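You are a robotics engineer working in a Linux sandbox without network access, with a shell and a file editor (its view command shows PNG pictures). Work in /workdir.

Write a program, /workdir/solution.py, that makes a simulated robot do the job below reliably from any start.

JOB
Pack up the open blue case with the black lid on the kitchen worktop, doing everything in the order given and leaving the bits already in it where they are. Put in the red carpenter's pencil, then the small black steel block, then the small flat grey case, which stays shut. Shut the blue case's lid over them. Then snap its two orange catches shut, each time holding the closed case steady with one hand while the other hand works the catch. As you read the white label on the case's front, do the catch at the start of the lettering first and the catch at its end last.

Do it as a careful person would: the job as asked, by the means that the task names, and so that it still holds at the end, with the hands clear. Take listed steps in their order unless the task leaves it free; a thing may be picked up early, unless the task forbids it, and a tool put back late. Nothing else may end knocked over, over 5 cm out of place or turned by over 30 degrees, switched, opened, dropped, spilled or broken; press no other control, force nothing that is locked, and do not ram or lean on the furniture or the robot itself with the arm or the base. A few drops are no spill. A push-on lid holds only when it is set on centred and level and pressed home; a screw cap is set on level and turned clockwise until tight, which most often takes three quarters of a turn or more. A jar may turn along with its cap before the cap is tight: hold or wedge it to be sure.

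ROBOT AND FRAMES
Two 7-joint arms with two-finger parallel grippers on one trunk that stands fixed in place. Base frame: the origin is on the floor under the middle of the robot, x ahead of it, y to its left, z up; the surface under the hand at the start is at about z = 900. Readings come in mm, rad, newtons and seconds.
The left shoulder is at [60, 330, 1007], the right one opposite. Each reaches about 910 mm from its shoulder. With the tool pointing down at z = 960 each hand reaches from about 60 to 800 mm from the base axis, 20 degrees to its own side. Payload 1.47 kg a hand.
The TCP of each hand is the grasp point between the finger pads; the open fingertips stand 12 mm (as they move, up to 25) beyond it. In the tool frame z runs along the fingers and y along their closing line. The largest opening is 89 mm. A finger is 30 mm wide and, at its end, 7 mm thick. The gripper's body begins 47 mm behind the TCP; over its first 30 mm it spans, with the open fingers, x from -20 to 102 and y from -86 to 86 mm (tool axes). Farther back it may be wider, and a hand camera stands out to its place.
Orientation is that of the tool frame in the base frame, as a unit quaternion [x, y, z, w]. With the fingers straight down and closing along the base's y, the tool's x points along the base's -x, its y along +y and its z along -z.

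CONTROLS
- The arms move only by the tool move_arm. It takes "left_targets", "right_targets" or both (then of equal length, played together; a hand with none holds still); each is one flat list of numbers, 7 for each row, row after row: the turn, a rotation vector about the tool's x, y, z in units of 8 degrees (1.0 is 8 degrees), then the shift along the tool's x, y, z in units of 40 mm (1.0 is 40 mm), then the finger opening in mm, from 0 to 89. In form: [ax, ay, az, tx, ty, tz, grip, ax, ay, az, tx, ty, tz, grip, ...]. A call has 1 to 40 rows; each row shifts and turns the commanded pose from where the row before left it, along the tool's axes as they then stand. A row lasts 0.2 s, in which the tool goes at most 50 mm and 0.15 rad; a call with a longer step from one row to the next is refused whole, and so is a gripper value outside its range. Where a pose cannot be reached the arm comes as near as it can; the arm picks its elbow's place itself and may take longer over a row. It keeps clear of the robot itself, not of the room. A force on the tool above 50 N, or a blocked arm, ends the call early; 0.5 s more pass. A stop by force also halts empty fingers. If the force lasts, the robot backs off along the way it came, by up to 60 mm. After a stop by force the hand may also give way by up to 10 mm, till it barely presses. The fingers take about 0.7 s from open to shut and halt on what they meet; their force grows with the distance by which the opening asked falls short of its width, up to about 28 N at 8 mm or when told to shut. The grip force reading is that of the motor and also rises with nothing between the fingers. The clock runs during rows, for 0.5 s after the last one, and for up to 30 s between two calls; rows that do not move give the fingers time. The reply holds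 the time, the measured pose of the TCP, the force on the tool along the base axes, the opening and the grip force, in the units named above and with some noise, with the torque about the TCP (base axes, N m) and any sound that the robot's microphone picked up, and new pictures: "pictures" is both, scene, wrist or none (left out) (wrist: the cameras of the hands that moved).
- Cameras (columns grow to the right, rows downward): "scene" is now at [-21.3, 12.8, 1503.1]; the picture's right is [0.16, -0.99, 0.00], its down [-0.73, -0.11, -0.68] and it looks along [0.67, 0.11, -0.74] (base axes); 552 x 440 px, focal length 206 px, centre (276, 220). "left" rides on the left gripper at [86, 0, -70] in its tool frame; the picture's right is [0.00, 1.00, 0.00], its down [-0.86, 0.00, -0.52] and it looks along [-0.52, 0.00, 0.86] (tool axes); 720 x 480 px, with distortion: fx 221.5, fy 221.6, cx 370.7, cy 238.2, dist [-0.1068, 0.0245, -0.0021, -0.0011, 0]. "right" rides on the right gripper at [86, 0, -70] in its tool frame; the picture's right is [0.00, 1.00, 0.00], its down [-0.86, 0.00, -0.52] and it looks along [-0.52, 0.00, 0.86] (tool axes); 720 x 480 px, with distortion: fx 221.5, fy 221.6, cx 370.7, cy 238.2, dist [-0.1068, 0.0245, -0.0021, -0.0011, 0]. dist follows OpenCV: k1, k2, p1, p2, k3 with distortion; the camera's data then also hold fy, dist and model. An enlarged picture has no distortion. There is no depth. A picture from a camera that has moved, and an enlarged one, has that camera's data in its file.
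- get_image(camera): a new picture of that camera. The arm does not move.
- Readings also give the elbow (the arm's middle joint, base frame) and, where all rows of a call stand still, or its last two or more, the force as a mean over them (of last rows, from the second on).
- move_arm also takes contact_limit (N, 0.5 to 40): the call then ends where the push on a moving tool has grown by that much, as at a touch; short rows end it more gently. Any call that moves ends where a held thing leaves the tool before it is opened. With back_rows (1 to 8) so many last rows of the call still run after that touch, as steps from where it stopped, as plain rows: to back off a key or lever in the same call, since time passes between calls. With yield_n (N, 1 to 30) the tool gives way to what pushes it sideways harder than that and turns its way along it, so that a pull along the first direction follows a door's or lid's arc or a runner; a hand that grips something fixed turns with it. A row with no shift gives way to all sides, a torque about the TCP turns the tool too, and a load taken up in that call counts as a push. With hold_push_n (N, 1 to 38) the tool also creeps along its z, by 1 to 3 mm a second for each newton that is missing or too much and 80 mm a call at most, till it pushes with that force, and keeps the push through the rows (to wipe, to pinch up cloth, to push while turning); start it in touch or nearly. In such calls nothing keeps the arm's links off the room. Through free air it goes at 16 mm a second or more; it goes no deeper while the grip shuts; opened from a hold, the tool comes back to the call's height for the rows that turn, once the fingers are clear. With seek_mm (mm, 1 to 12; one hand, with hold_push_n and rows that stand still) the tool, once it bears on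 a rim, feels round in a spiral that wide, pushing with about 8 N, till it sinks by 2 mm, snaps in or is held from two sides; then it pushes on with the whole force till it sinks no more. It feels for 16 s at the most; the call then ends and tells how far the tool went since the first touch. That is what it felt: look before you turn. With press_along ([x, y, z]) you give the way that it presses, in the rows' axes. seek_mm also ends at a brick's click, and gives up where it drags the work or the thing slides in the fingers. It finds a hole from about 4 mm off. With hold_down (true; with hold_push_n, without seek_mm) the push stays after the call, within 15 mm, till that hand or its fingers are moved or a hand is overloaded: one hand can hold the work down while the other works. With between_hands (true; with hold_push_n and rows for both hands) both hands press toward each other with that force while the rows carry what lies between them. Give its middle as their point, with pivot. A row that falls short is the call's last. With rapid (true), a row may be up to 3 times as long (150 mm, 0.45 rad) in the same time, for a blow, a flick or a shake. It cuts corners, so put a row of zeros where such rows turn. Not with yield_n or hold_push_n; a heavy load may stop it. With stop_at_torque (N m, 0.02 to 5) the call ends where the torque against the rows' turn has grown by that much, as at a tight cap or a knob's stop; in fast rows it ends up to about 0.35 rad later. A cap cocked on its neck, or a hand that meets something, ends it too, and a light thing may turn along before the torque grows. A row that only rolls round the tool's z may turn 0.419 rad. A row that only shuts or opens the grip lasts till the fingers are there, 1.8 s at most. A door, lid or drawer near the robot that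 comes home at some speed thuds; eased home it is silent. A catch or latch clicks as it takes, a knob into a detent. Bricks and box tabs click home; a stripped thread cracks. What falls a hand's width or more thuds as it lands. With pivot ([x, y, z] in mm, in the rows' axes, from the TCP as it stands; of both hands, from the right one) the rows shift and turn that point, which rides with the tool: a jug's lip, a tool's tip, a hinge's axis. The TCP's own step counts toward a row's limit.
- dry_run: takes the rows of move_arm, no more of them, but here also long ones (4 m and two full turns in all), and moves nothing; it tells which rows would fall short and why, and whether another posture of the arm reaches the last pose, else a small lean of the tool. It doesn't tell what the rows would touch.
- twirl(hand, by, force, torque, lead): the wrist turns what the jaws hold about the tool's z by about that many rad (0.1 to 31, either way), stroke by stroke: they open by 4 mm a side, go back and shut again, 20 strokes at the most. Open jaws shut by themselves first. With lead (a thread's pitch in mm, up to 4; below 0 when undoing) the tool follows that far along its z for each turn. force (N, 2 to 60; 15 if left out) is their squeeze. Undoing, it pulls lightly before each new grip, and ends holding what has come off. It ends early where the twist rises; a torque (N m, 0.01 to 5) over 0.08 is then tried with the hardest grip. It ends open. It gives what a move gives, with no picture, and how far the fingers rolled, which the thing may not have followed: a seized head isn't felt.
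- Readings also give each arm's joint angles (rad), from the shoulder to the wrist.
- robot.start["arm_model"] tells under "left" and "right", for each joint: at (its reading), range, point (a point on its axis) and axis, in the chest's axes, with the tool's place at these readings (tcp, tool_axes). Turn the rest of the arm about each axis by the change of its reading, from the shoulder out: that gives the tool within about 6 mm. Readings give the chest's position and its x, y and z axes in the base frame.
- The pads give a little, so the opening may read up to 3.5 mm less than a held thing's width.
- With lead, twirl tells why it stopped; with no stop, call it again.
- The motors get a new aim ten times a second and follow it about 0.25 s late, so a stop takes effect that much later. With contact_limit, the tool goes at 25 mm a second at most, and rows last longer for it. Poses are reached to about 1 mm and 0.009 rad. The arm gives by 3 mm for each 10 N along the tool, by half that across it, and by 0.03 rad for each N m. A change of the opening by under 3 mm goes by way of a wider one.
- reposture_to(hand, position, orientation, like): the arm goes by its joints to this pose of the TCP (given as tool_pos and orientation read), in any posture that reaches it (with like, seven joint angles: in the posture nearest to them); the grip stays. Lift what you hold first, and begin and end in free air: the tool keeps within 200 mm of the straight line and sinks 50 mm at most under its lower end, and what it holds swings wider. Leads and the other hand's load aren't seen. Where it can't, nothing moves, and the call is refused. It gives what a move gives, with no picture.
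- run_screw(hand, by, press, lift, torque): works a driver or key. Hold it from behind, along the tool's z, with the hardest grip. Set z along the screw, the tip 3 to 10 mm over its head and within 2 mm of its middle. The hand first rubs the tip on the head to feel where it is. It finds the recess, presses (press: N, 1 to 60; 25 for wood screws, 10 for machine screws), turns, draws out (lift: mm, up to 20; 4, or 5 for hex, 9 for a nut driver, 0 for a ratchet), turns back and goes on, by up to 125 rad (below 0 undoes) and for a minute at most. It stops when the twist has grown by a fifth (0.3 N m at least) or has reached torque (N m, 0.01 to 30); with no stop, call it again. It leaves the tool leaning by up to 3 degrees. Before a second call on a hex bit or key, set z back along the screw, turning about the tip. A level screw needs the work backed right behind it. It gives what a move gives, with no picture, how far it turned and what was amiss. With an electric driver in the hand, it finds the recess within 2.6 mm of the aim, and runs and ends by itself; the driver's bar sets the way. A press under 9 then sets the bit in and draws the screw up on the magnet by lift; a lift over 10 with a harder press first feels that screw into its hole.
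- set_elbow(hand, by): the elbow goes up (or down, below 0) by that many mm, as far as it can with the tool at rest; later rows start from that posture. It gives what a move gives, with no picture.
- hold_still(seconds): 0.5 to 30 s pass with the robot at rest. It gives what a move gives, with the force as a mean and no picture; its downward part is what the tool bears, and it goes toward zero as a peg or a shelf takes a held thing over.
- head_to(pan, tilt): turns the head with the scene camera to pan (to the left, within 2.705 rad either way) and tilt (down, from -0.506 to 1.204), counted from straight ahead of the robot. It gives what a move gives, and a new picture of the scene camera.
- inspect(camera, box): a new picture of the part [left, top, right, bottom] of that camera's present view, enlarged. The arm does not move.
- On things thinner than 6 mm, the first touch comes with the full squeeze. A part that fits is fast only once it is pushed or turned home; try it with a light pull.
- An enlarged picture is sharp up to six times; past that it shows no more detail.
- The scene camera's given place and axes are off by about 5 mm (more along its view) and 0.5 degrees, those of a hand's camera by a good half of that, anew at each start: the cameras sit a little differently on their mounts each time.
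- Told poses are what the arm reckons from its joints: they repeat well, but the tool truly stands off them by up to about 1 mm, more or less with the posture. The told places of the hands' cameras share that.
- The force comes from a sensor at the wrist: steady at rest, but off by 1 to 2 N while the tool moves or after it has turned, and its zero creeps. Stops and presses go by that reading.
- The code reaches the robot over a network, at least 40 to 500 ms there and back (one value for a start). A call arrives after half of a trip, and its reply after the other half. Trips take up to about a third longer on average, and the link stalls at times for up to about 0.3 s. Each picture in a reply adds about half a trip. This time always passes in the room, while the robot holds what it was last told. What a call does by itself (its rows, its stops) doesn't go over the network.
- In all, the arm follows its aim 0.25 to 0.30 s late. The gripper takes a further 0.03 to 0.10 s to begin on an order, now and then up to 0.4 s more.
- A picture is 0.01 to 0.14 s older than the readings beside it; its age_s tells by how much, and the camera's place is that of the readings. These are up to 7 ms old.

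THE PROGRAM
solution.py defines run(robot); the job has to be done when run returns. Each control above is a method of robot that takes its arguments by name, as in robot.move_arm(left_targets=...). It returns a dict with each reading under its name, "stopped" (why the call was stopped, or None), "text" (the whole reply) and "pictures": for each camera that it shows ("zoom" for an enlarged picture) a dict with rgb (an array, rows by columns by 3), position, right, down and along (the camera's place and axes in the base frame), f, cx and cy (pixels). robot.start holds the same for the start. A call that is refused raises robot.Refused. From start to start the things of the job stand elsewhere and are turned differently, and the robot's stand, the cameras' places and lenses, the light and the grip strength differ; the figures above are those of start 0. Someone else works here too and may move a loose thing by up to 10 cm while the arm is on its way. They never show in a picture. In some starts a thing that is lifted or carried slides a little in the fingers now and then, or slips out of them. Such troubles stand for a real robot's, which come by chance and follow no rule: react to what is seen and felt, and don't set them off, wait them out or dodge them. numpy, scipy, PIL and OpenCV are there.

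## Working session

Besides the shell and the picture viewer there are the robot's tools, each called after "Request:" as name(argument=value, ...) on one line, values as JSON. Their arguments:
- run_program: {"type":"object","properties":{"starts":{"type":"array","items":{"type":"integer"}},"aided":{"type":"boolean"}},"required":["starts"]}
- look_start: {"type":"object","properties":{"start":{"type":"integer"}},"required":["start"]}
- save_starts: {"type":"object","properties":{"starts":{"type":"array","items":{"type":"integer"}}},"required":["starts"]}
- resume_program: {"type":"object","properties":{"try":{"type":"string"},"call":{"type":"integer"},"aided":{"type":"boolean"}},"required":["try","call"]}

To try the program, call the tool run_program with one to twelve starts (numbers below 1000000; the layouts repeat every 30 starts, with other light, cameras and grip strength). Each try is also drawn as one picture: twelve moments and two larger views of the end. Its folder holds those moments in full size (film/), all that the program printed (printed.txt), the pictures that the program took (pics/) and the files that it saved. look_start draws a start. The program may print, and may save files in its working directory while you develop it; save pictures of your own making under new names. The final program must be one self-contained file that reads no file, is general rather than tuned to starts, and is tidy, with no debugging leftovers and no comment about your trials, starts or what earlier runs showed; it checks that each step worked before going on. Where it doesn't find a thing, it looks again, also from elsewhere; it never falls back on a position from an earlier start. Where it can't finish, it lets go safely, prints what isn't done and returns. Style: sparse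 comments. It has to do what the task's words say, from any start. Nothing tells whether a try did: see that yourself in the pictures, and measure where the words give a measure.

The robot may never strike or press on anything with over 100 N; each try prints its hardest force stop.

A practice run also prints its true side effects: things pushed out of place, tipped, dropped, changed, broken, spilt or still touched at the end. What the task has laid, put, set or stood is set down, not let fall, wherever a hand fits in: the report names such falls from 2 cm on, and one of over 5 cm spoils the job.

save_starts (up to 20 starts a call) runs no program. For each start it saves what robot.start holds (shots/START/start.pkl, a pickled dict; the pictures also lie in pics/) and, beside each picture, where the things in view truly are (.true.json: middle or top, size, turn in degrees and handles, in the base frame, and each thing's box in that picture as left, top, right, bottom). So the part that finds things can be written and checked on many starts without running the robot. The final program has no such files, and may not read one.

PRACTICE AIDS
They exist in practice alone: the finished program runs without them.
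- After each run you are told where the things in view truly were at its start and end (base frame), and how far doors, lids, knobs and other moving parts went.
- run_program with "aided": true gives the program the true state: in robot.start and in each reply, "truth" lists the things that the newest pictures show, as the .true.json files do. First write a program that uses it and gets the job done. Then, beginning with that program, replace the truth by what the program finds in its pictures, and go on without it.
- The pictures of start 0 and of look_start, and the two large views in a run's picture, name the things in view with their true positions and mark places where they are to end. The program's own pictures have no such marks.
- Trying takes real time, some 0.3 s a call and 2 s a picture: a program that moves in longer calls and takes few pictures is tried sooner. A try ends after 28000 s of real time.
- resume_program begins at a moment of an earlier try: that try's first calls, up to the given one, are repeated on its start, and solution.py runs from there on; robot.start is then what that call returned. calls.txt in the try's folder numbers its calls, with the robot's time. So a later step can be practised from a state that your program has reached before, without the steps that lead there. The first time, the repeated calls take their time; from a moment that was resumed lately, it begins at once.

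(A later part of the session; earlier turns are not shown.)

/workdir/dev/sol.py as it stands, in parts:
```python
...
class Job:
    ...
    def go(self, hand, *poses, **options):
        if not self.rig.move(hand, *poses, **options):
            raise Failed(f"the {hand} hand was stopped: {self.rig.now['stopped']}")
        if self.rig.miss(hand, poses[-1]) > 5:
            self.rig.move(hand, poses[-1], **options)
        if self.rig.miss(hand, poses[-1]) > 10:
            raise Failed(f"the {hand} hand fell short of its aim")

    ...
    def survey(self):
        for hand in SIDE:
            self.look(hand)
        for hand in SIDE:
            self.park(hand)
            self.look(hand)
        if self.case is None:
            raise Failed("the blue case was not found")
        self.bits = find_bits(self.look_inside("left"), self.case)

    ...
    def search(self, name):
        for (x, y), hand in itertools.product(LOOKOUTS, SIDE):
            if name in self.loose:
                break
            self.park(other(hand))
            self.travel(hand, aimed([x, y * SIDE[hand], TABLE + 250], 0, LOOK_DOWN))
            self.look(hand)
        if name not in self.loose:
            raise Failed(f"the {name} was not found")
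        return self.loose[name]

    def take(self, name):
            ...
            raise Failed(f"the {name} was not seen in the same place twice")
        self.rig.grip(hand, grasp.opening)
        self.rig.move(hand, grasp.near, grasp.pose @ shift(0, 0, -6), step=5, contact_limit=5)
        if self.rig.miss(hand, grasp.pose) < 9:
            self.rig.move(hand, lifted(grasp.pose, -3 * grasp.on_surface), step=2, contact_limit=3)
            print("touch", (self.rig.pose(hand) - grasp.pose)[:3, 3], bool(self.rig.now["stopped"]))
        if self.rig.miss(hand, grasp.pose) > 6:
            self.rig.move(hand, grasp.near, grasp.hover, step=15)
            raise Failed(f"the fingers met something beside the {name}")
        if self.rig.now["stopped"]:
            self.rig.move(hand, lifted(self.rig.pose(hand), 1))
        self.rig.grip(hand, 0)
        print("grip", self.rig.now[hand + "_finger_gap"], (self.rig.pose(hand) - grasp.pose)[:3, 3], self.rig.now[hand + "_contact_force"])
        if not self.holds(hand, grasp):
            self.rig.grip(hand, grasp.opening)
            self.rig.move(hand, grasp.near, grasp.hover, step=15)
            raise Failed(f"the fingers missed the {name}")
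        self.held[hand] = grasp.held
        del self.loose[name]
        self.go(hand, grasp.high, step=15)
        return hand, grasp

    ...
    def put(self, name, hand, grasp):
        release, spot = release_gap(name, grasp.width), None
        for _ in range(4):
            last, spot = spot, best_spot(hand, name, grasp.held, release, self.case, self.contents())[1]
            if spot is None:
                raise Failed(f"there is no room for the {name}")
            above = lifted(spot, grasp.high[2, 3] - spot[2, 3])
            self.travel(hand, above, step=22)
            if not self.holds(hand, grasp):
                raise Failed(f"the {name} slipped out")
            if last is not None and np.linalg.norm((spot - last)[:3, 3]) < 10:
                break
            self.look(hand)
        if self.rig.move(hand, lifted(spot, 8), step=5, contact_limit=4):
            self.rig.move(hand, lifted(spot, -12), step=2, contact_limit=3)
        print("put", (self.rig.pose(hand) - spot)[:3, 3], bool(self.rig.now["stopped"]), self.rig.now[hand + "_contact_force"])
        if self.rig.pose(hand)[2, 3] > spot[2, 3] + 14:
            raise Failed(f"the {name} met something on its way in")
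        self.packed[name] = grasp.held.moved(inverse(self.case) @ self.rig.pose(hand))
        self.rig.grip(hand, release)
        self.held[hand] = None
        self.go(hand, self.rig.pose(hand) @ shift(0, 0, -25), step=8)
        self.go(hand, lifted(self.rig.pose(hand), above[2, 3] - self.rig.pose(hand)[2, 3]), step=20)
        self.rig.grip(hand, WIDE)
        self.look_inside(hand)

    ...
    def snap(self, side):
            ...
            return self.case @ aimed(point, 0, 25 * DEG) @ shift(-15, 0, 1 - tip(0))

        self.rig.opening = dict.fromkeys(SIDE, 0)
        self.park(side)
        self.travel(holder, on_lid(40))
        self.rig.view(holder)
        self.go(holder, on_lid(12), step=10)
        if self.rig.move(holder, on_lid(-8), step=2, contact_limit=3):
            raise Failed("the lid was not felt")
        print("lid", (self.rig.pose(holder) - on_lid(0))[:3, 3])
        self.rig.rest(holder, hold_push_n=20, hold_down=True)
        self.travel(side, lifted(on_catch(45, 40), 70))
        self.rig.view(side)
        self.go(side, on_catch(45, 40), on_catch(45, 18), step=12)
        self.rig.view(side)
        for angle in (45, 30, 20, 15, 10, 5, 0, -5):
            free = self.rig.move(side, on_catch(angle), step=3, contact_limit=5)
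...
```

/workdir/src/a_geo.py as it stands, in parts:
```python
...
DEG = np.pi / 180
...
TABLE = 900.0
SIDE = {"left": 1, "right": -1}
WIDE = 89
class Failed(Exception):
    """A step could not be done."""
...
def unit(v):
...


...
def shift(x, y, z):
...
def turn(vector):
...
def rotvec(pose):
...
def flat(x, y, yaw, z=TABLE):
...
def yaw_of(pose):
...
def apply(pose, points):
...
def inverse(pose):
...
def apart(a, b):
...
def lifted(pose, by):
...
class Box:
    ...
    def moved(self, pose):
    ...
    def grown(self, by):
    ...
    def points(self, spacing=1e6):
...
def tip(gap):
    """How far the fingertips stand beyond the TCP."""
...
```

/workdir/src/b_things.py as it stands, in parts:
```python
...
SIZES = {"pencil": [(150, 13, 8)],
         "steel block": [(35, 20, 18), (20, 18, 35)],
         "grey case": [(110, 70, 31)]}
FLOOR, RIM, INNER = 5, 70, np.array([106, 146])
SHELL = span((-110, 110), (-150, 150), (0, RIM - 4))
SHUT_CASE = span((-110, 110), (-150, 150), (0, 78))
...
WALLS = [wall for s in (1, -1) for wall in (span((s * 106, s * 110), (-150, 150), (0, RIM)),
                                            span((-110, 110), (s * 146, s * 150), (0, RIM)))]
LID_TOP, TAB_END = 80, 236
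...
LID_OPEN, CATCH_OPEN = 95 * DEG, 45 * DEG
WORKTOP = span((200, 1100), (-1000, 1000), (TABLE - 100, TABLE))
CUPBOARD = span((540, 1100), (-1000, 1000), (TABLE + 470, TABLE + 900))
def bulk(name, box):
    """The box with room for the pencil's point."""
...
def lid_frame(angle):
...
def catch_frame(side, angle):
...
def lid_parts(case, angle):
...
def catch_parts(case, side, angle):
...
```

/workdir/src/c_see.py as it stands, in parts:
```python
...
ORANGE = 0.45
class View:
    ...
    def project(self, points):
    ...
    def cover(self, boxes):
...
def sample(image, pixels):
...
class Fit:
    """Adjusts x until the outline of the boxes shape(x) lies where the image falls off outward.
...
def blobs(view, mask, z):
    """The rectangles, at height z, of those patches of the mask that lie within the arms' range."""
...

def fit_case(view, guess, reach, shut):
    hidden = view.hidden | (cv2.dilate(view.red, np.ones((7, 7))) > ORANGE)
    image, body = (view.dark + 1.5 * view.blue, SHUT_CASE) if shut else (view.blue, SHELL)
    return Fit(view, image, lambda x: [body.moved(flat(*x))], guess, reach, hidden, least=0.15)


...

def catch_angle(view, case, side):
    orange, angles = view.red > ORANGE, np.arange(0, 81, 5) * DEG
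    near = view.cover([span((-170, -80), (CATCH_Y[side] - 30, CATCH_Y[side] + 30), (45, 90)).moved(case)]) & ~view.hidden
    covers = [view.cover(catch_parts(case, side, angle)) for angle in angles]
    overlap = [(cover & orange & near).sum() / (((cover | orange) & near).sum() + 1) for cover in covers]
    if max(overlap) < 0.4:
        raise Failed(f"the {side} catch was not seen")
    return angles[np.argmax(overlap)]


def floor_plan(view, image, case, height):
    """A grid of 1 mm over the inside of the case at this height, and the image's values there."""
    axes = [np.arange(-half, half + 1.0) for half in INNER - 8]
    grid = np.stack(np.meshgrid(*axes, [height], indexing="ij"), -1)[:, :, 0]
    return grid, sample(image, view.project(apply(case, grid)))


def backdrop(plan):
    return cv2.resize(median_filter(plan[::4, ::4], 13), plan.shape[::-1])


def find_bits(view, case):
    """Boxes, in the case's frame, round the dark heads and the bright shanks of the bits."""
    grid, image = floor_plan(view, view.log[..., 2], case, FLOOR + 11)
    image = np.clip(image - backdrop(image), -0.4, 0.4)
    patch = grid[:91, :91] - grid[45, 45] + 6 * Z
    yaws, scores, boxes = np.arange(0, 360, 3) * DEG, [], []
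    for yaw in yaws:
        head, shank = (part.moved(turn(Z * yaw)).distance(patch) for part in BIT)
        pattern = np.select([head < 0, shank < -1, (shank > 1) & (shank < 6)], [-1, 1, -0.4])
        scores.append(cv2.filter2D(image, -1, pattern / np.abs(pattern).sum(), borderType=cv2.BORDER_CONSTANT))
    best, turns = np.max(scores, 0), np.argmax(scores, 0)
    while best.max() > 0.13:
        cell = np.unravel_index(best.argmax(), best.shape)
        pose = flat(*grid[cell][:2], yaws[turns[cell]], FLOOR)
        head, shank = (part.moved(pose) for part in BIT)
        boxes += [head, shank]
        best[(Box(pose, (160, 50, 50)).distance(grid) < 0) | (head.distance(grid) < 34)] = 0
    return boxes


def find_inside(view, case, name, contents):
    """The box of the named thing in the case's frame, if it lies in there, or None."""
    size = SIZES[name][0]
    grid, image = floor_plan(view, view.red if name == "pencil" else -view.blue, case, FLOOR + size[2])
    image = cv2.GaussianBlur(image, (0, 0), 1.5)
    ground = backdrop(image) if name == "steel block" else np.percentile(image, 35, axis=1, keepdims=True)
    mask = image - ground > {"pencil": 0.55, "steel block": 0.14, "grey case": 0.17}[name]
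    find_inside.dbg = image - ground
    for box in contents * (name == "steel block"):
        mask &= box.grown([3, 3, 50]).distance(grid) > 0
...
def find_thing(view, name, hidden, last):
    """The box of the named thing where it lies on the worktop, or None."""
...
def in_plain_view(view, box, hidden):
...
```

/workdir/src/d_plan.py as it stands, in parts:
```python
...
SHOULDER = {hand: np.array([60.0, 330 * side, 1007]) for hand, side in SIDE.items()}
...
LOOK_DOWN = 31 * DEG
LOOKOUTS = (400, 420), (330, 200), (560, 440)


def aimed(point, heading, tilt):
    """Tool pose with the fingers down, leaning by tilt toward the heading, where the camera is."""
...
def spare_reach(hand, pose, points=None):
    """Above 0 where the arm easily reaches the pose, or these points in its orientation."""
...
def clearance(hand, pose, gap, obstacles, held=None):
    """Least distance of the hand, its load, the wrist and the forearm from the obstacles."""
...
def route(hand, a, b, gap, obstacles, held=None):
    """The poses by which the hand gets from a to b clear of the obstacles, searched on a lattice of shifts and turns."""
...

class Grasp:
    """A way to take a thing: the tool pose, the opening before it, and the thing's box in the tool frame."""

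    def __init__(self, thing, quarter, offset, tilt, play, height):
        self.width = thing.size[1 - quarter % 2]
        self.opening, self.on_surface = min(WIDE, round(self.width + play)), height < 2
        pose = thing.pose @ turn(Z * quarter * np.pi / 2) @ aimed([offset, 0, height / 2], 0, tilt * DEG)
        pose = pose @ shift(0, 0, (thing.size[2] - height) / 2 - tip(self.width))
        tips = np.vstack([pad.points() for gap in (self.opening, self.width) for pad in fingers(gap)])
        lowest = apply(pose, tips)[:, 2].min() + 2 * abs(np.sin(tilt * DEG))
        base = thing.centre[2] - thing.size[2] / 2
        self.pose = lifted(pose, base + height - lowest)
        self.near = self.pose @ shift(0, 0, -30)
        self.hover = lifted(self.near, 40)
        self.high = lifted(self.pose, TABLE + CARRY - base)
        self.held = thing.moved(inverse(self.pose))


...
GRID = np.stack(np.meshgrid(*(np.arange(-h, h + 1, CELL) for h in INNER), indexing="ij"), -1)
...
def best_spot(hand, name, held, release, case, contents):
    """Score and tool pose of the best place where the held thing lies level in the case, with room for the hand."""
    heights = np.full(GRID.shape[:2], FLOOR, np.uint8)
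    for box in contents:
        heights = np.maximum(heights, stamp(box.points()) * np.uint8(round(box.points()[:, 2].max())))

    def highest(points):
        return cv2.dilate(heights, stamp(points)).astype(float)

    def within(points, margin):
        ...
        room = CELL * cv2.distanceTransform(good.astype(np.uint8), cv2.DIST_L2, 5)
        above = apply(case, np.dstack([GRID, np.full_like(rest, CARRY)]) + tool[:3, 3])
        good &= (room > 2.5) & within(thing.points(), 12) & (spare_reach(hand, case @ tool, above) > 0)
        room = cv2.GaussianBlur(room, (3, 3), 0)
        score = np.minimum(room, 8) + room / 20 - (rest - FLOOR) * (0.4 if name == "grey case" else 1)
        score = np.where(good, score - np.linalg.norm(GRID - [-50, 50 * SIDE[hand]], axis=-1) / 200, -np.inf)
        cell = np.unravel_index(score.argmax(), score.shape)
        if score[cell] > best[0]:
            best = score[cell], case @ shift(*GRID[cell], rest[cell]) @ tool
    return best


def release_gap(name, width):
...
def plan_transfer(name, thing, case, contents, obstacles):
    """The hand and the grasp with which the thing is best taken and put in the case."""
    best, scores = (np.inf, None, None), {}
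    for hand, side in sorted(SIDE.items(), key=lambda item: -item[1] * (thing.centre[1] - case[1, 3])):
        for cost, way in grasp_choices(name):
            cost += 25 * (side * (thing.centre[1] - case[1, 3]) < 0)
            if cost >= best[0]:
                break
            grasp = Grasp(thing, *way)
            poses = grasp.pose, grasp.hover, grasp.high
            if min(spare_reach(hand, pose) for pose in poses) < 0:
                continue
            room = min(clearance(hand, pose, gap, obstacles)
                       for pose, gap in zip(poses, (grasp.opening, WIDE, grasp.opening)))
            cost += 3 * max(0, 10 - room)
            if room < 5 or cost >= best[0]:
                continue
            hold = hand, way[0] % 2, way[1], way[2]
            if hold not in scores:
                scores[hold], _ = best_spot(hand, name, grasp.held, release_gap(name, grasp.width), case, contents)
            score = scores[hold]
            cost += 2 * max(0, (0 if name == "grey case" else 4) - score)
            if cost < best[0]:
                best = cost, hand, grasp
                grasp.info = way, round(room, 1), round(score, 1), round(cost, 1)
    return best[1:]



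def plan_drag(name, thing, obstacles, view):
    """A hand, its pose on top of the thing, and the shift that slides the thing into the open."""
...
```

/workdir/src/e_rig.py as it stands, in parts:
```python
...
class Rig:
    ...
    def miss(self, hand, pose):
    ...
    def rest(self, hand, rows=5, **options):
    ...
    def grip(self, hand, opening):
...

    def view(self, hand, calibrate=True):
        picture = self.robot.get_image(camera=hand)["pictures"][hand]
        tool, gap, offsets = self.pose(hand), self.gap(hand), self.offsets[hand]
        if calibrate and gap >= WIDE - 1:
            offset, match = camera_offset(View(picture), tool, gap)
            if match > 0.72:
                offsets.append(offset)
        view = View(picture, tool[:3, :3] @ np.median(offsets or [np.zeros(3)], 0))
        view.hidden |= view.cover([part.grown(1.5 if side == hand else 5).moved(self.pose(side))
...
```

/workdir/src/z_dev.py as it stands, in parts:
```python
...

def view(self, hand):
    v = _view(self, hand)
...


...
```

```bash
cd /workdir && python3 - <<'E'
p='src/c_see.py';s=open(p).read()
old=s[s.index('def fit_case('):s.index('def catch_angle(')]
new='''def floor_plan(view, image, case, height):
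    """A grid of 1 mm over the inside of the case at this height, and the image's values there."""
    axes = [np.arange(-half, half + 1.0) for half in INNER - 8]
    grid = np.stack(np.meshgrid(*axes, [height], indexing="ij"), -1)[:, :, 0]
    return grid, sample(image, view.project(apply(case, grid)))


def is_open(view, case):
    return np.percentile(floor_plan(view, view.blue * ~view.hidden, case, RIM)[1], 80) > 0.42


def fit_case(view, guess, reach, shut):
    hidden = view.hidden | (cv2.dilate(view.red, np.ones((7, 7))) > ORANGE)
    image, body = (view.dark + 1.5 * view.blue, SHUT_CASE) if shut else (view.blue, SHELL)
    fit = Fit(view, image, lambda x: [body.moved(flat(*x))], guess, reach, hidden, least=0.15)
    fit.match *= is_open(view, flat(*fit.x)) != shut
    return fit


def case_guesses(view, shut):
    if shut:
        catches = [middle for middle, length, width, _ in blobs(view, view.red > ORANGE, TABLE + RIM)
                   if 30 < length < 90 and width > 12]
        return [[*(a + b) / 2 + 125 * unit([b[1] - a[1], a[0] - b[0]]), np.arctan2(a[0] - b[0], b[1] - a[1])]
                for a, b in itertools.permutations(catches, 2) if 150 < b[1] - a[1] < 220]
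    mask = cv2.morphologyEx(((view.blue > 0.5) & ~view.hidden).astype(np.uint8), cv2.MORPH_OPEN, np.ones((3, 3)))
    return [[*middle, yaw] for middle, length, width, _ in blobs(view, mask, TABLE + 55)
            if length > 220 and width > 150 for yaw in (0, -0.3, 0.3)]


def find_case(view, last, shut):
    """The pose of the blue case, or None."""
    known = [] if last is None else [[*last[:2, 3], yaw_of(last)]]
    for guess in known:
        fit = fit_case(view, guess, 10, shut)
        find_case.info = fit.match, fit.seen
        if fit.match > 0.65 and fit.seen > 0.3:
            return flat(*fit.x)
    fits = [fit_case(view, guess, 40, shut) for guess in known + case_guesses(view, shut)]
    if fits:
        fit = fit_case(view, max(fits, key=lambda f: f.match * f.seen).x, 8, shut)
        find_case.info = fit.match, fit.seen
        if fit.match > 0.65 and fit.seen > 0.5:
            return flat(*fit.x)
    return None


'''
s=s.replace(old,'@@@')
a=s.index('def floor_plan(');b=s.index('def backdrop(')
s=s[:a]+s[b:]
s=s.replace('@@@',new)
open(p,'w').write(s)

p='src/d_plan.py';s=open(p).read()
s=s.replace('''LOOKOUTS = (400, 420), (330, 200), (560, 440)
''','''LOOKOUTS = [(x, y * side) for x, y in ((600, 330), (400, 200), (450, 480), (720, 440)) for side in (1, -1)]
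''')
s=s.replace('''    """Score and tool pose of the best place where the held thing lies level in the case, with room for the hand."""''',
'''    """Score and tool pose, in the case's frame, of the best place for the held thing: level, with room for the hand."""''')
s=s.replace("best = score[cell], case @ shift(*GRID[cell], rest[cell]) @ tool","best = score[cell], shift(*GRID[cell], rest[cell]) @ tool")
s=s.replace('''    return best[1:]



def plan_drag''','''    return best[1:]


def plan_drag''')
s=s.replace('''class Grasp:''','''def plan_look(place, obstacles):
    """A hand and its pose for a look down on this place."""
    ways = []
    for (hand, side), back, out in itertools.product(SIDE.items(), range(0, 400, 50), range(0, 200, 50)):
        pose = aimed([max(place[0] - back, 300), place[1] + side * out, TABLE + 180], 0, LOOK_DOWN)
        ways.append((abs(back - 50) + out - side * place[1], hand, pose))
    for _, hand, pose in sorted(ways, key=lambda way: way[0]):
        if spare_reach(hand, pose) > 0 and clearance(hand, pose, WIDE, obstacles) > 30:
            return hand, pose
    raise Failed("there is no place to look from")


class Grasp:''')
open(p,'w').write(s.rstrip()+'\n')

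p='src/e_rig.py';s=open(p).read()
s=s.replace("def view(self, hand, calibrate=True):","def view(self, hand):").replace("if calibrate and gap >= WIDE - 1:","if gap >= WIDE - 1 and tool[2, 3] < TABLE + 300:")
open(p,'w').write('\n\n'+s.strip()+'\n')
for p in ('src/b_things.py','src/c_see.py','src/d_plan.py'):
    s=open(p).read(); open(p,'w').write('\n\n'+s.strip()+'\n')
s=open('src/a_geo.py').read(); open('src/a_geo.py','w').write(s.strip()+'\n')
E
cat > src/f_job.py <<'E'


# The job

TRIES = 7
OVERVIEW = aimed([-98, 0, 160], 0, LOOK_DOWN)


def other(hand):
    return "left" if hand == "right" else "right"


class Job:
    def __init__(self, robot):
        self.rig = Rig(robot)
        self.case, self.lid, self.catches = None, LID_OPEN, dict.fromkeys(SIDE, CATCH_OPEN)
        self.loose, self.packed, self.bits, self.held = {}, {}, [], dict.fromkeys(SIDE)
        self.last_place, self.unconfirmed = {}, []

    def case_parts(self):
        if self.case is None:
            return []
        parts = [wall.moved(self.case) for wall in WALLS] + lid_parts(self.case, self.lid)
        return parts + [part for side in SIDE for part in catch_parts(self.case, side, self.catches[side])]

    def obstacles(self, but=None):
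        return [CUPBOARD] + self.case_parts() + [bulk(name, box) for name, box in self.loose.items() if name != but]

    def contents(self):
        return self.bits + [bulk(name, box) for name, box in self.packed.items()]

    # Moving

    def go(self, hand, *poses, **options):
        if not self.rig.move(hand, *poses, **options):
            raise Failed(f"the {hand} hand was stopped: {self.rig.now['stopped']}")
        if self.rig.miss(hand, poses[-1]) > 5:
            self.rig.move(hand, poses[-1], **options)
        if self.rig.miss(hand, poses[-1]) > 10:
            raise Failed(f"the {hand} hand fell short of its aim")

    def go_by_case(self, hand, *poses, **options):
        self.go(hand, *[self.case @ pose for pose in poses], **options)

    def travel(self, hand, pose):
        gap, held = max(self.rig.gap(hand), self.rig.opening[hand]), self.held[hand]
        if self.rig.miss(hand, pose) > 2 or np.linalg.norm(rotvec(inverse(pose) @ self.rig.pose(hand))) > DEG:
            way = route(hand, self.rig.pose(hand), pose, gap, self.obstacles() + [WORKTOP], held)
            self.go(hand, *way, step=22 if held else 35)

    def park(self, hand):
        pose = aimed([400, 420 * SIDE[hand], TABLE + 250], 0, LOOK_DOWN)
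        if self.rig.miss(hand, pose) > 20:
            self.travel(hand, pose)

    def arrive(self, hand, pose, camera=None, wanted=None):
        """Goes to a pose in the case's frame, and follows the case if a look from there shows that it has moved."""
        for _ in range(3):
            self.travel(hand, self.case @ pose)
            if wanted:
                self.rig.grip(hand, WIDE)
            view = self.look(camera or hand, wanted)
            if view.shows_case and self.rig.miss(hand, self.case @ pose) < 10:
                return view
            if not view.shows_case:
                self.travel(camera or hand, self.case @ shift(-50, 50 * SIDE[camera or hand], 70) @ OVERVIEW)
                self.look(camera or hand)
        raise Failed("the blue case was not seen")

    def heading(self, hand, point):
        """The direction, in the case's frame, in which the arm reaches for this point of it."""
        dx, dy, _ = point - apply(inverse(self.case), SHOULDER[hand])
        return np.clip(np.arctan2(dy, dx), -50 * DEG, 50 * DEG)

    def back_off(self):
        for hand in SIDE:
            pose = self.rig.pose(hand)
            if clearance(hand, pose, self.rig.gap(hand), self.obstacles() + [WORKTOP]) < 15:
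                self.rig.move(hand, pose @ shift(0, 0, -60), step=5, contact_limit=10)

    # Looking

    def look(self, hand, wanted=None):
        """Takes a picture and notes where the case is and, if a thing is wanted, where the loose things are."""
        view = self.rig.view(hand)
        if self.held[hand]:
            view.hidden |= view.cover([self.held[hand].grown(8).moved(self.rig.pose(hand))])
        for lid in (LID_OPEN, 0) if len(self.packed) == len(SIZES) else (LID_OPEN,):
            case = find_case(view, self.case, shut=not lid)
            view.shows_case = case is not None
            if view.shows_case:
                overhead = np.linalg.norm(view.eye[:2] - case[:2, 3]) < 220
                if self.case is None or overhead or np.abs(apply(case - self.case, SHELL.points())).max() > 12:
                    self.case = case
                self.lid = lid
                break
        if wanted and self.case is not None:
            self.note_things(view, wanted)
        return view

    def note_things(self, view, wanted):
        ruled_out = [a for a, b in itertools.combinations(self.unconfirmed, 2) if apart(a.pose, b.pose) < 20]
        hidden = view.hidden | view.cover([box.grown(3) for box in self.case_parts() + [SHELL.moved(self.case)] + ruled_out])
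        for name in [name for name in reversed(SIZES) if name not in self.packed]:
            box = self.loose.pop(name, None)
            if box is None or name == wanted or in_plain_view(view, box, hidden):
                box = find_thing(view, name, hidden, box) or (None if box is None or in_plain_view(view, box, hidden) else box)
            if box:
                self.loose[name], self.last_place[name] = box, box.centre
                hidden = hidden | view.cover([box.grown(3)])

    def look_down(self, hand, wanted=None):
        self.park(other(hand))
        return self.arrive(hand, OVERVIEW, wanted=wanted)

    def look_at(self, place, wanted):
        hand, pose = plan_look(place, self.obstacles())
        self.park(other(hand))
        self.travel(hand, pose)
        self.rig.grip(hand, WIDE)
        self.look(hand, wanted)

    def survey(self):
        for hand in SIDE:
            self.look(hand)
        for hand in SIDE:
            self.park(hand)
            self.look(hand, "pencil")
        for hand in SIDE:
            if self.case is None:
                self.travel(hand, aimed([320, 100 * SIDE[hand], TABLE + 290], 0, 45 * DEG))
                self.look(hand, "pencil")
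                self.park(hand)
        if self.case is None:
            raise Failed("the blue case was not found")
        self.bits = find_bits(self.look_down("left", "pencil"), self.case)

    def seen_inside(self, name, hand):
        view = self.look_down(hand, name)
        box = find_inside(view, self.case, name, self.contents())
        if box:
            self.packed[name] = box
            self.loose.pop(name, None)
        return bool(box)

    def search(self, name):
        """Looks from one place after another until the thing is seen, on the worktop or in the case."""
        if name in self.last_place:
            self.look_at(self.last_place[name], name)
        if name in self.loose or self.seen_inside(name, "right"):
            return
        for place in LOOKOUTS:
            self.look_at(place, name)
            if name in self.loose:
                return
        self.unconfirmed = []
        raise Failed(f"the {name} was not found")

    # Packing

    def approach(self, name):
        """Brings a hand over the thing, and returns it with its grasp once a close look agrees with the one before."""
        last = None
        for _ in range(8):
            thing = self.loose[name]
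            hand, grasp = plan_transfer(name, thing, self.case, self.contents(), self.obstacles(but=name))
            if grasp is None:
                self.draw_out(name)
                self.look_at(self.last_place[name], name)
                last = None
            else:
                self.park(other(hand))
                self.travel(hand, grasp.hover)
                if last and apart(thing.pose, last.pose) < 12:
                    return hand, grasp
                self.look(hand, name)
                last = thing
            if self.loose.get(name, thing) is thing:
                self.unconfirmed.append(self.loose.pop(name, thing))
                raise Failed(f"the {name} was not where it had been seen")
        raise Failed(f"the {name} could not be got at")

    def draw_out(self, name):
        """Slides a thing that lies too close to others into the open, with the shut fingertips on its top."""
        hand, pose = plan_look(self.loose[name].centre, self.obstacles())
        self.park(other(hand))
        self.travel(hand, pose)
        view = self.look(hand, name)
        if name not in self.loose:
            return
        hand, top, move = plan_drag(name, self.loose[name], self.obstacles(but=name), view)
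        self.park(other(hand))
        self.rig.grip(hand, 0)
        self.travel(hand, lifted(top, 80))
        self.go(hand, lifted(top, 8), step=5, contact_limit=4)
        if not self.rig.move(hand, lifted(top, -6), step=2, contact_limit=3):
            self.rig.rest(hand, hold_push_n=6)
            self.rig.move(hand, shift(*move) @ self.rig.pose(hand), step=5, hold_push_n=6)
            self.loose[name] = self.loose[name].moved(shift(*move))
            self.last_place[name] = self.loose[name].centre
        self.go(hand, lifted(self.rig.pose(hand), 80), step=15)

    def holds(self, hand, grasp):
        return -8 <= self.rig.gap(hand) - grasp.width <= 3

    def take(self, name, hand, grasp):
        self.rig.grip(hand, grasp.opening)
        self.rig.move(hand, grasp.near, grasp.pose @ shift(0, 0, -6), step=5, contact_limit=5)
        if self.rig.miss(hand, grasp.pose) < 9:
            self.rig.move(hand, lifted(grasp.pose, -3 * grasp.on_surface), step=2, contact_limit=3)
        if self.rig.miss(hand, grasp.pose) > 6:
            raise Failed(f"the fingers met something beside the {name}")
        if self.rig.now["stopped"]:
            self.rig.move(hand, lifted(self.rig.pose(hand), 1))
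        self.rig.grip(hand, 0)
        if not self.holds(hand, grasp):
            raise Failed(f"the fingers missed the {name}")
        self.held[hand] = bulk(name, grasp.held)
        self.go(hand, grasp.high, step=15)

    def lower(self, hand, pose):
        """Goes down to the pose until the held thing touches, and tells whether that was at about its height."""
        if self.rig.move(hand, lifted(pose, 8), step=5, contact_limit=5):
            self.rig.move(hand, lifted(pose, -12), step=2, contact_limit=3)
        return self.rig.pose(hand)[2, 3] < pose[2, 3] + 16

    def put(self, name, hand, grasp):
        release = release_gap(name, grasp.width)
        spot = best_spot(hand, name, grasp.held, release, self.case, self.contents())[1]
        if spot is None:
            raise Failed(f"there is no room for the {name}")
        above = lifted(spot, grasp.high[2, 3] - TABLE - spot[2, 3])
        self.arrive(hand, above)
        self.go_by_case(hand, above)
        if not self.holds(hand, grasp):
            raise Failed(f"the {name} slipped")
        if not self.lower(hand, self.case @ spot):
            raise Failed(f"the {name} met something on its way in")
        self.rig.grip(hand, release)
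        self.held[hand] = None

    def withdraw(self, name, hand, grasp):
        """Takes the hand up and away; a thing that it still holds is first set back where it lay."""
        def rise():
            self.go(hand, lifted(self.rig.pose(hand), max(0, grasp.high[2, 3] - self.rig.pose(hand)[2, 3])), step=15)

        try:
            if self.held[hand] and self.rig.gap(hand) > 3:
                rise()
                self.travel(hand, grasp.high)
                self.lower(hand, grasp.pose)
        finally:
            if self.rig.gap(hand) <= 3:
                self.held[hand] = None
            self.last_place[name] = self.rig.pose(hand)[:3, 3]
        if self.rig.opening[hand] == 0 and self.rig.gap(hand) > 3:
            self.rig.grip(hand, max(grasp.opening, min(WIDE, self.rig.gap(hand) + 6)))
        self.held[hand] = None
        if self.rig.pose(hand)[2, 3] < grasp.high[2, 3] - 30:
            self.go(hand, self.rig.pose(hand) @ shift(0, 0, -25), step=8)
            rise()

    def pack(self, name):
        if name not in self.loose:
            self.search(name)
        if name in self.packed:
            return
        hand, grasp = self.approach(name)
        del self.loose[name]
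        try:
            self.take(name, hand, grasp)
            self.put(name, hand, grasp)
        finally:
            self.withdraw(name, hand, grasp)
        if not self.seen_inside(name, hand):
            raise Failed(f"the {name} was not seen in the case")

    # Shutting

    def lower_lid(self):
        """The left hand brings the lid down by its edge, and the right one eases it home under its tab."""
        def at_edge(angle, back=0):
            lid, along = lid_frame(angle * DEG), unit([0.34, -0.94, -0.15])
            pose, across = shift(*apply(lid, [-180, 150, 3]) - back * along), unit(np.cross(along, lid[:3, 0]))
            pose[:3, :3] = np.c_[np.cross(across, along), across, along]
            return pose

        def under_tab(angle, drop=0, back=0):
            point = apply(lid_frame(angle * DEG), [-TAB_END - 8, 0, 0])
            heading = self.heading("right", -130 * X)
            return aimed(point - turn(Z * heading)[:3, :3] @ [back, 0, drop], heading, 45 * DEG) @ shift(-15.5, 0, 0)

        self.travel("right", self.case @ shift(0, -280, 40) @ OVERVIEW)
        self.rig.grip("left", WIDE)
        self.arrive("left", at_edge(95, 70), camera="right")
        self.rig.grip("right", 0)
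        self.go_by_case("left", at_edge(95), step=5, contact_limit=4)
        self.rig.opening["left"] = 36
        self.go_by_case("left", *[at_edge(angle) for angle in range(90, 29, -5)], step=12)
        self.lid = 27 * DEG
        self.travel("right", self.case @ under_tab(22, 10, 50))
        self.go_by_case("right", under_tab(22, 10), under_tab(22), step=10)
        self.go_by_case("left", at_edge(22), step=6)
        self.rig.opening["left"] = 50
        self.go_by_case("left", at_edge(22, 70), step=15)
        self.go_by_case("right", *[under_tab(angle) for angle in range(20, 3, -4)], step=6)
        self.go_by_case("right", under_tab(0), under_tab(0, 10), step=3)
        self.lid = 0
        self.go_by_case("right", under_tab(0, 10, 30), under_tab(0, -60, 50), step=15)

    def shut_lid(self):
        self.look_down("right")
        if self.lid:
            self.lower_lid()
            self.look_down("right")
        if self.lid:
            raise Failed("the lid is still open")

    def snap(self, side):
        """One hand presses the shut case down on the worktop while the other pushes the catch on its own side home."""
        holder = other(side)

        def on_lid(height):
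            return aimed([-55, 85 * SIDE[holder], LID_TOP + height], 0, 0) @ shift(0, 0, -tip(0))

        def on_catch(angle, out=0):
            point = apply(catch_frame(side, angle * DEG), [-2, 0, 32]) - out * X
            heading = self.heading(side, catch_frame(side, 0)[:3, 3])
            return aimed(point - 7 * abs(np.sin(heading)) * X, heading, 25 * DEG) @ shift(-15, 0, 1 - tip(0))

        def is_shut():
            self.catches[side] = catch_angle(self.rig.view(side), self.case, side)
            return self.catches[side] < 12 * DEG

        ready = lifted(on_catch(45, 35), 70)
        self.rig.opening = dict.fromkeys(SIDE, 0)
        self.park(side)
        self.arrive(holder, on_lid(40))
        self.go_by_case(holder, on_lid(15), step=10)
        if self.rig.move(holder, self.case @ on_lid(-8), step=2, contact_limit=3):
            raise Failed("the lid was not felt")
        if self.rig.miss(holder, self.case @ on_lid(0)) > 7:
            raise Failed("the lid is not right down")
        self.rig.rest(holder, hold_push_n=20, hold_down=True)
        self.travel(side, self.case @ ready)
        if not is_shut():
            self.go_by_case(side, on_catch(45, 35), on_catch(45, 18), step=12)
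            for angle in (45, 30, 20, 15, 10, 5, 0, -5):
                if not self.rig.move(side, self.case @ on_catch(angle), step=3, contact_limit=5) or "click" in self.rig.heard:
                    break
            self.go_by_case(side, on_catch(30, 30), ready, step=12)
            if not is_shut():
                raise Failed(f"the {side} catch did not take")
        self.go_by_case(holder, on_lid(60), step=12)

    def clear_hands(self):
        for hand in SIDE:
            self.park(hand)

    def attempt(self, step, *arguments):
        for _ in range(TRIES):
            try:
                step(*arguments)
                return True
            except (Failed, self.rig.robot.Refused) as trouble:
                print(trouble)
                self.back_off()
        return False


def run(robot):
    job = Job(robot)
    steps = [("find the blue case", job.survey)]
    steps += [(f"put in the {name}", job.pack, name) for name in SIZES]
    steps += [("shut the lid", job.shut_lid)]
    steps += [(f"snap the {side} catch", job.snap, side) for side in ("left", "right")]
    while steps and job.attempt(*steps[0][1:]):
        steps.pop(0)
    if not job.attempt(job.clear_hands):
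        steps.append(("take the hands clear",))
    print("Not done: " + ", ".join(step[0] for step in steps) if steps else "The case is packed and latched.")
E
```

```text
(no output)
```

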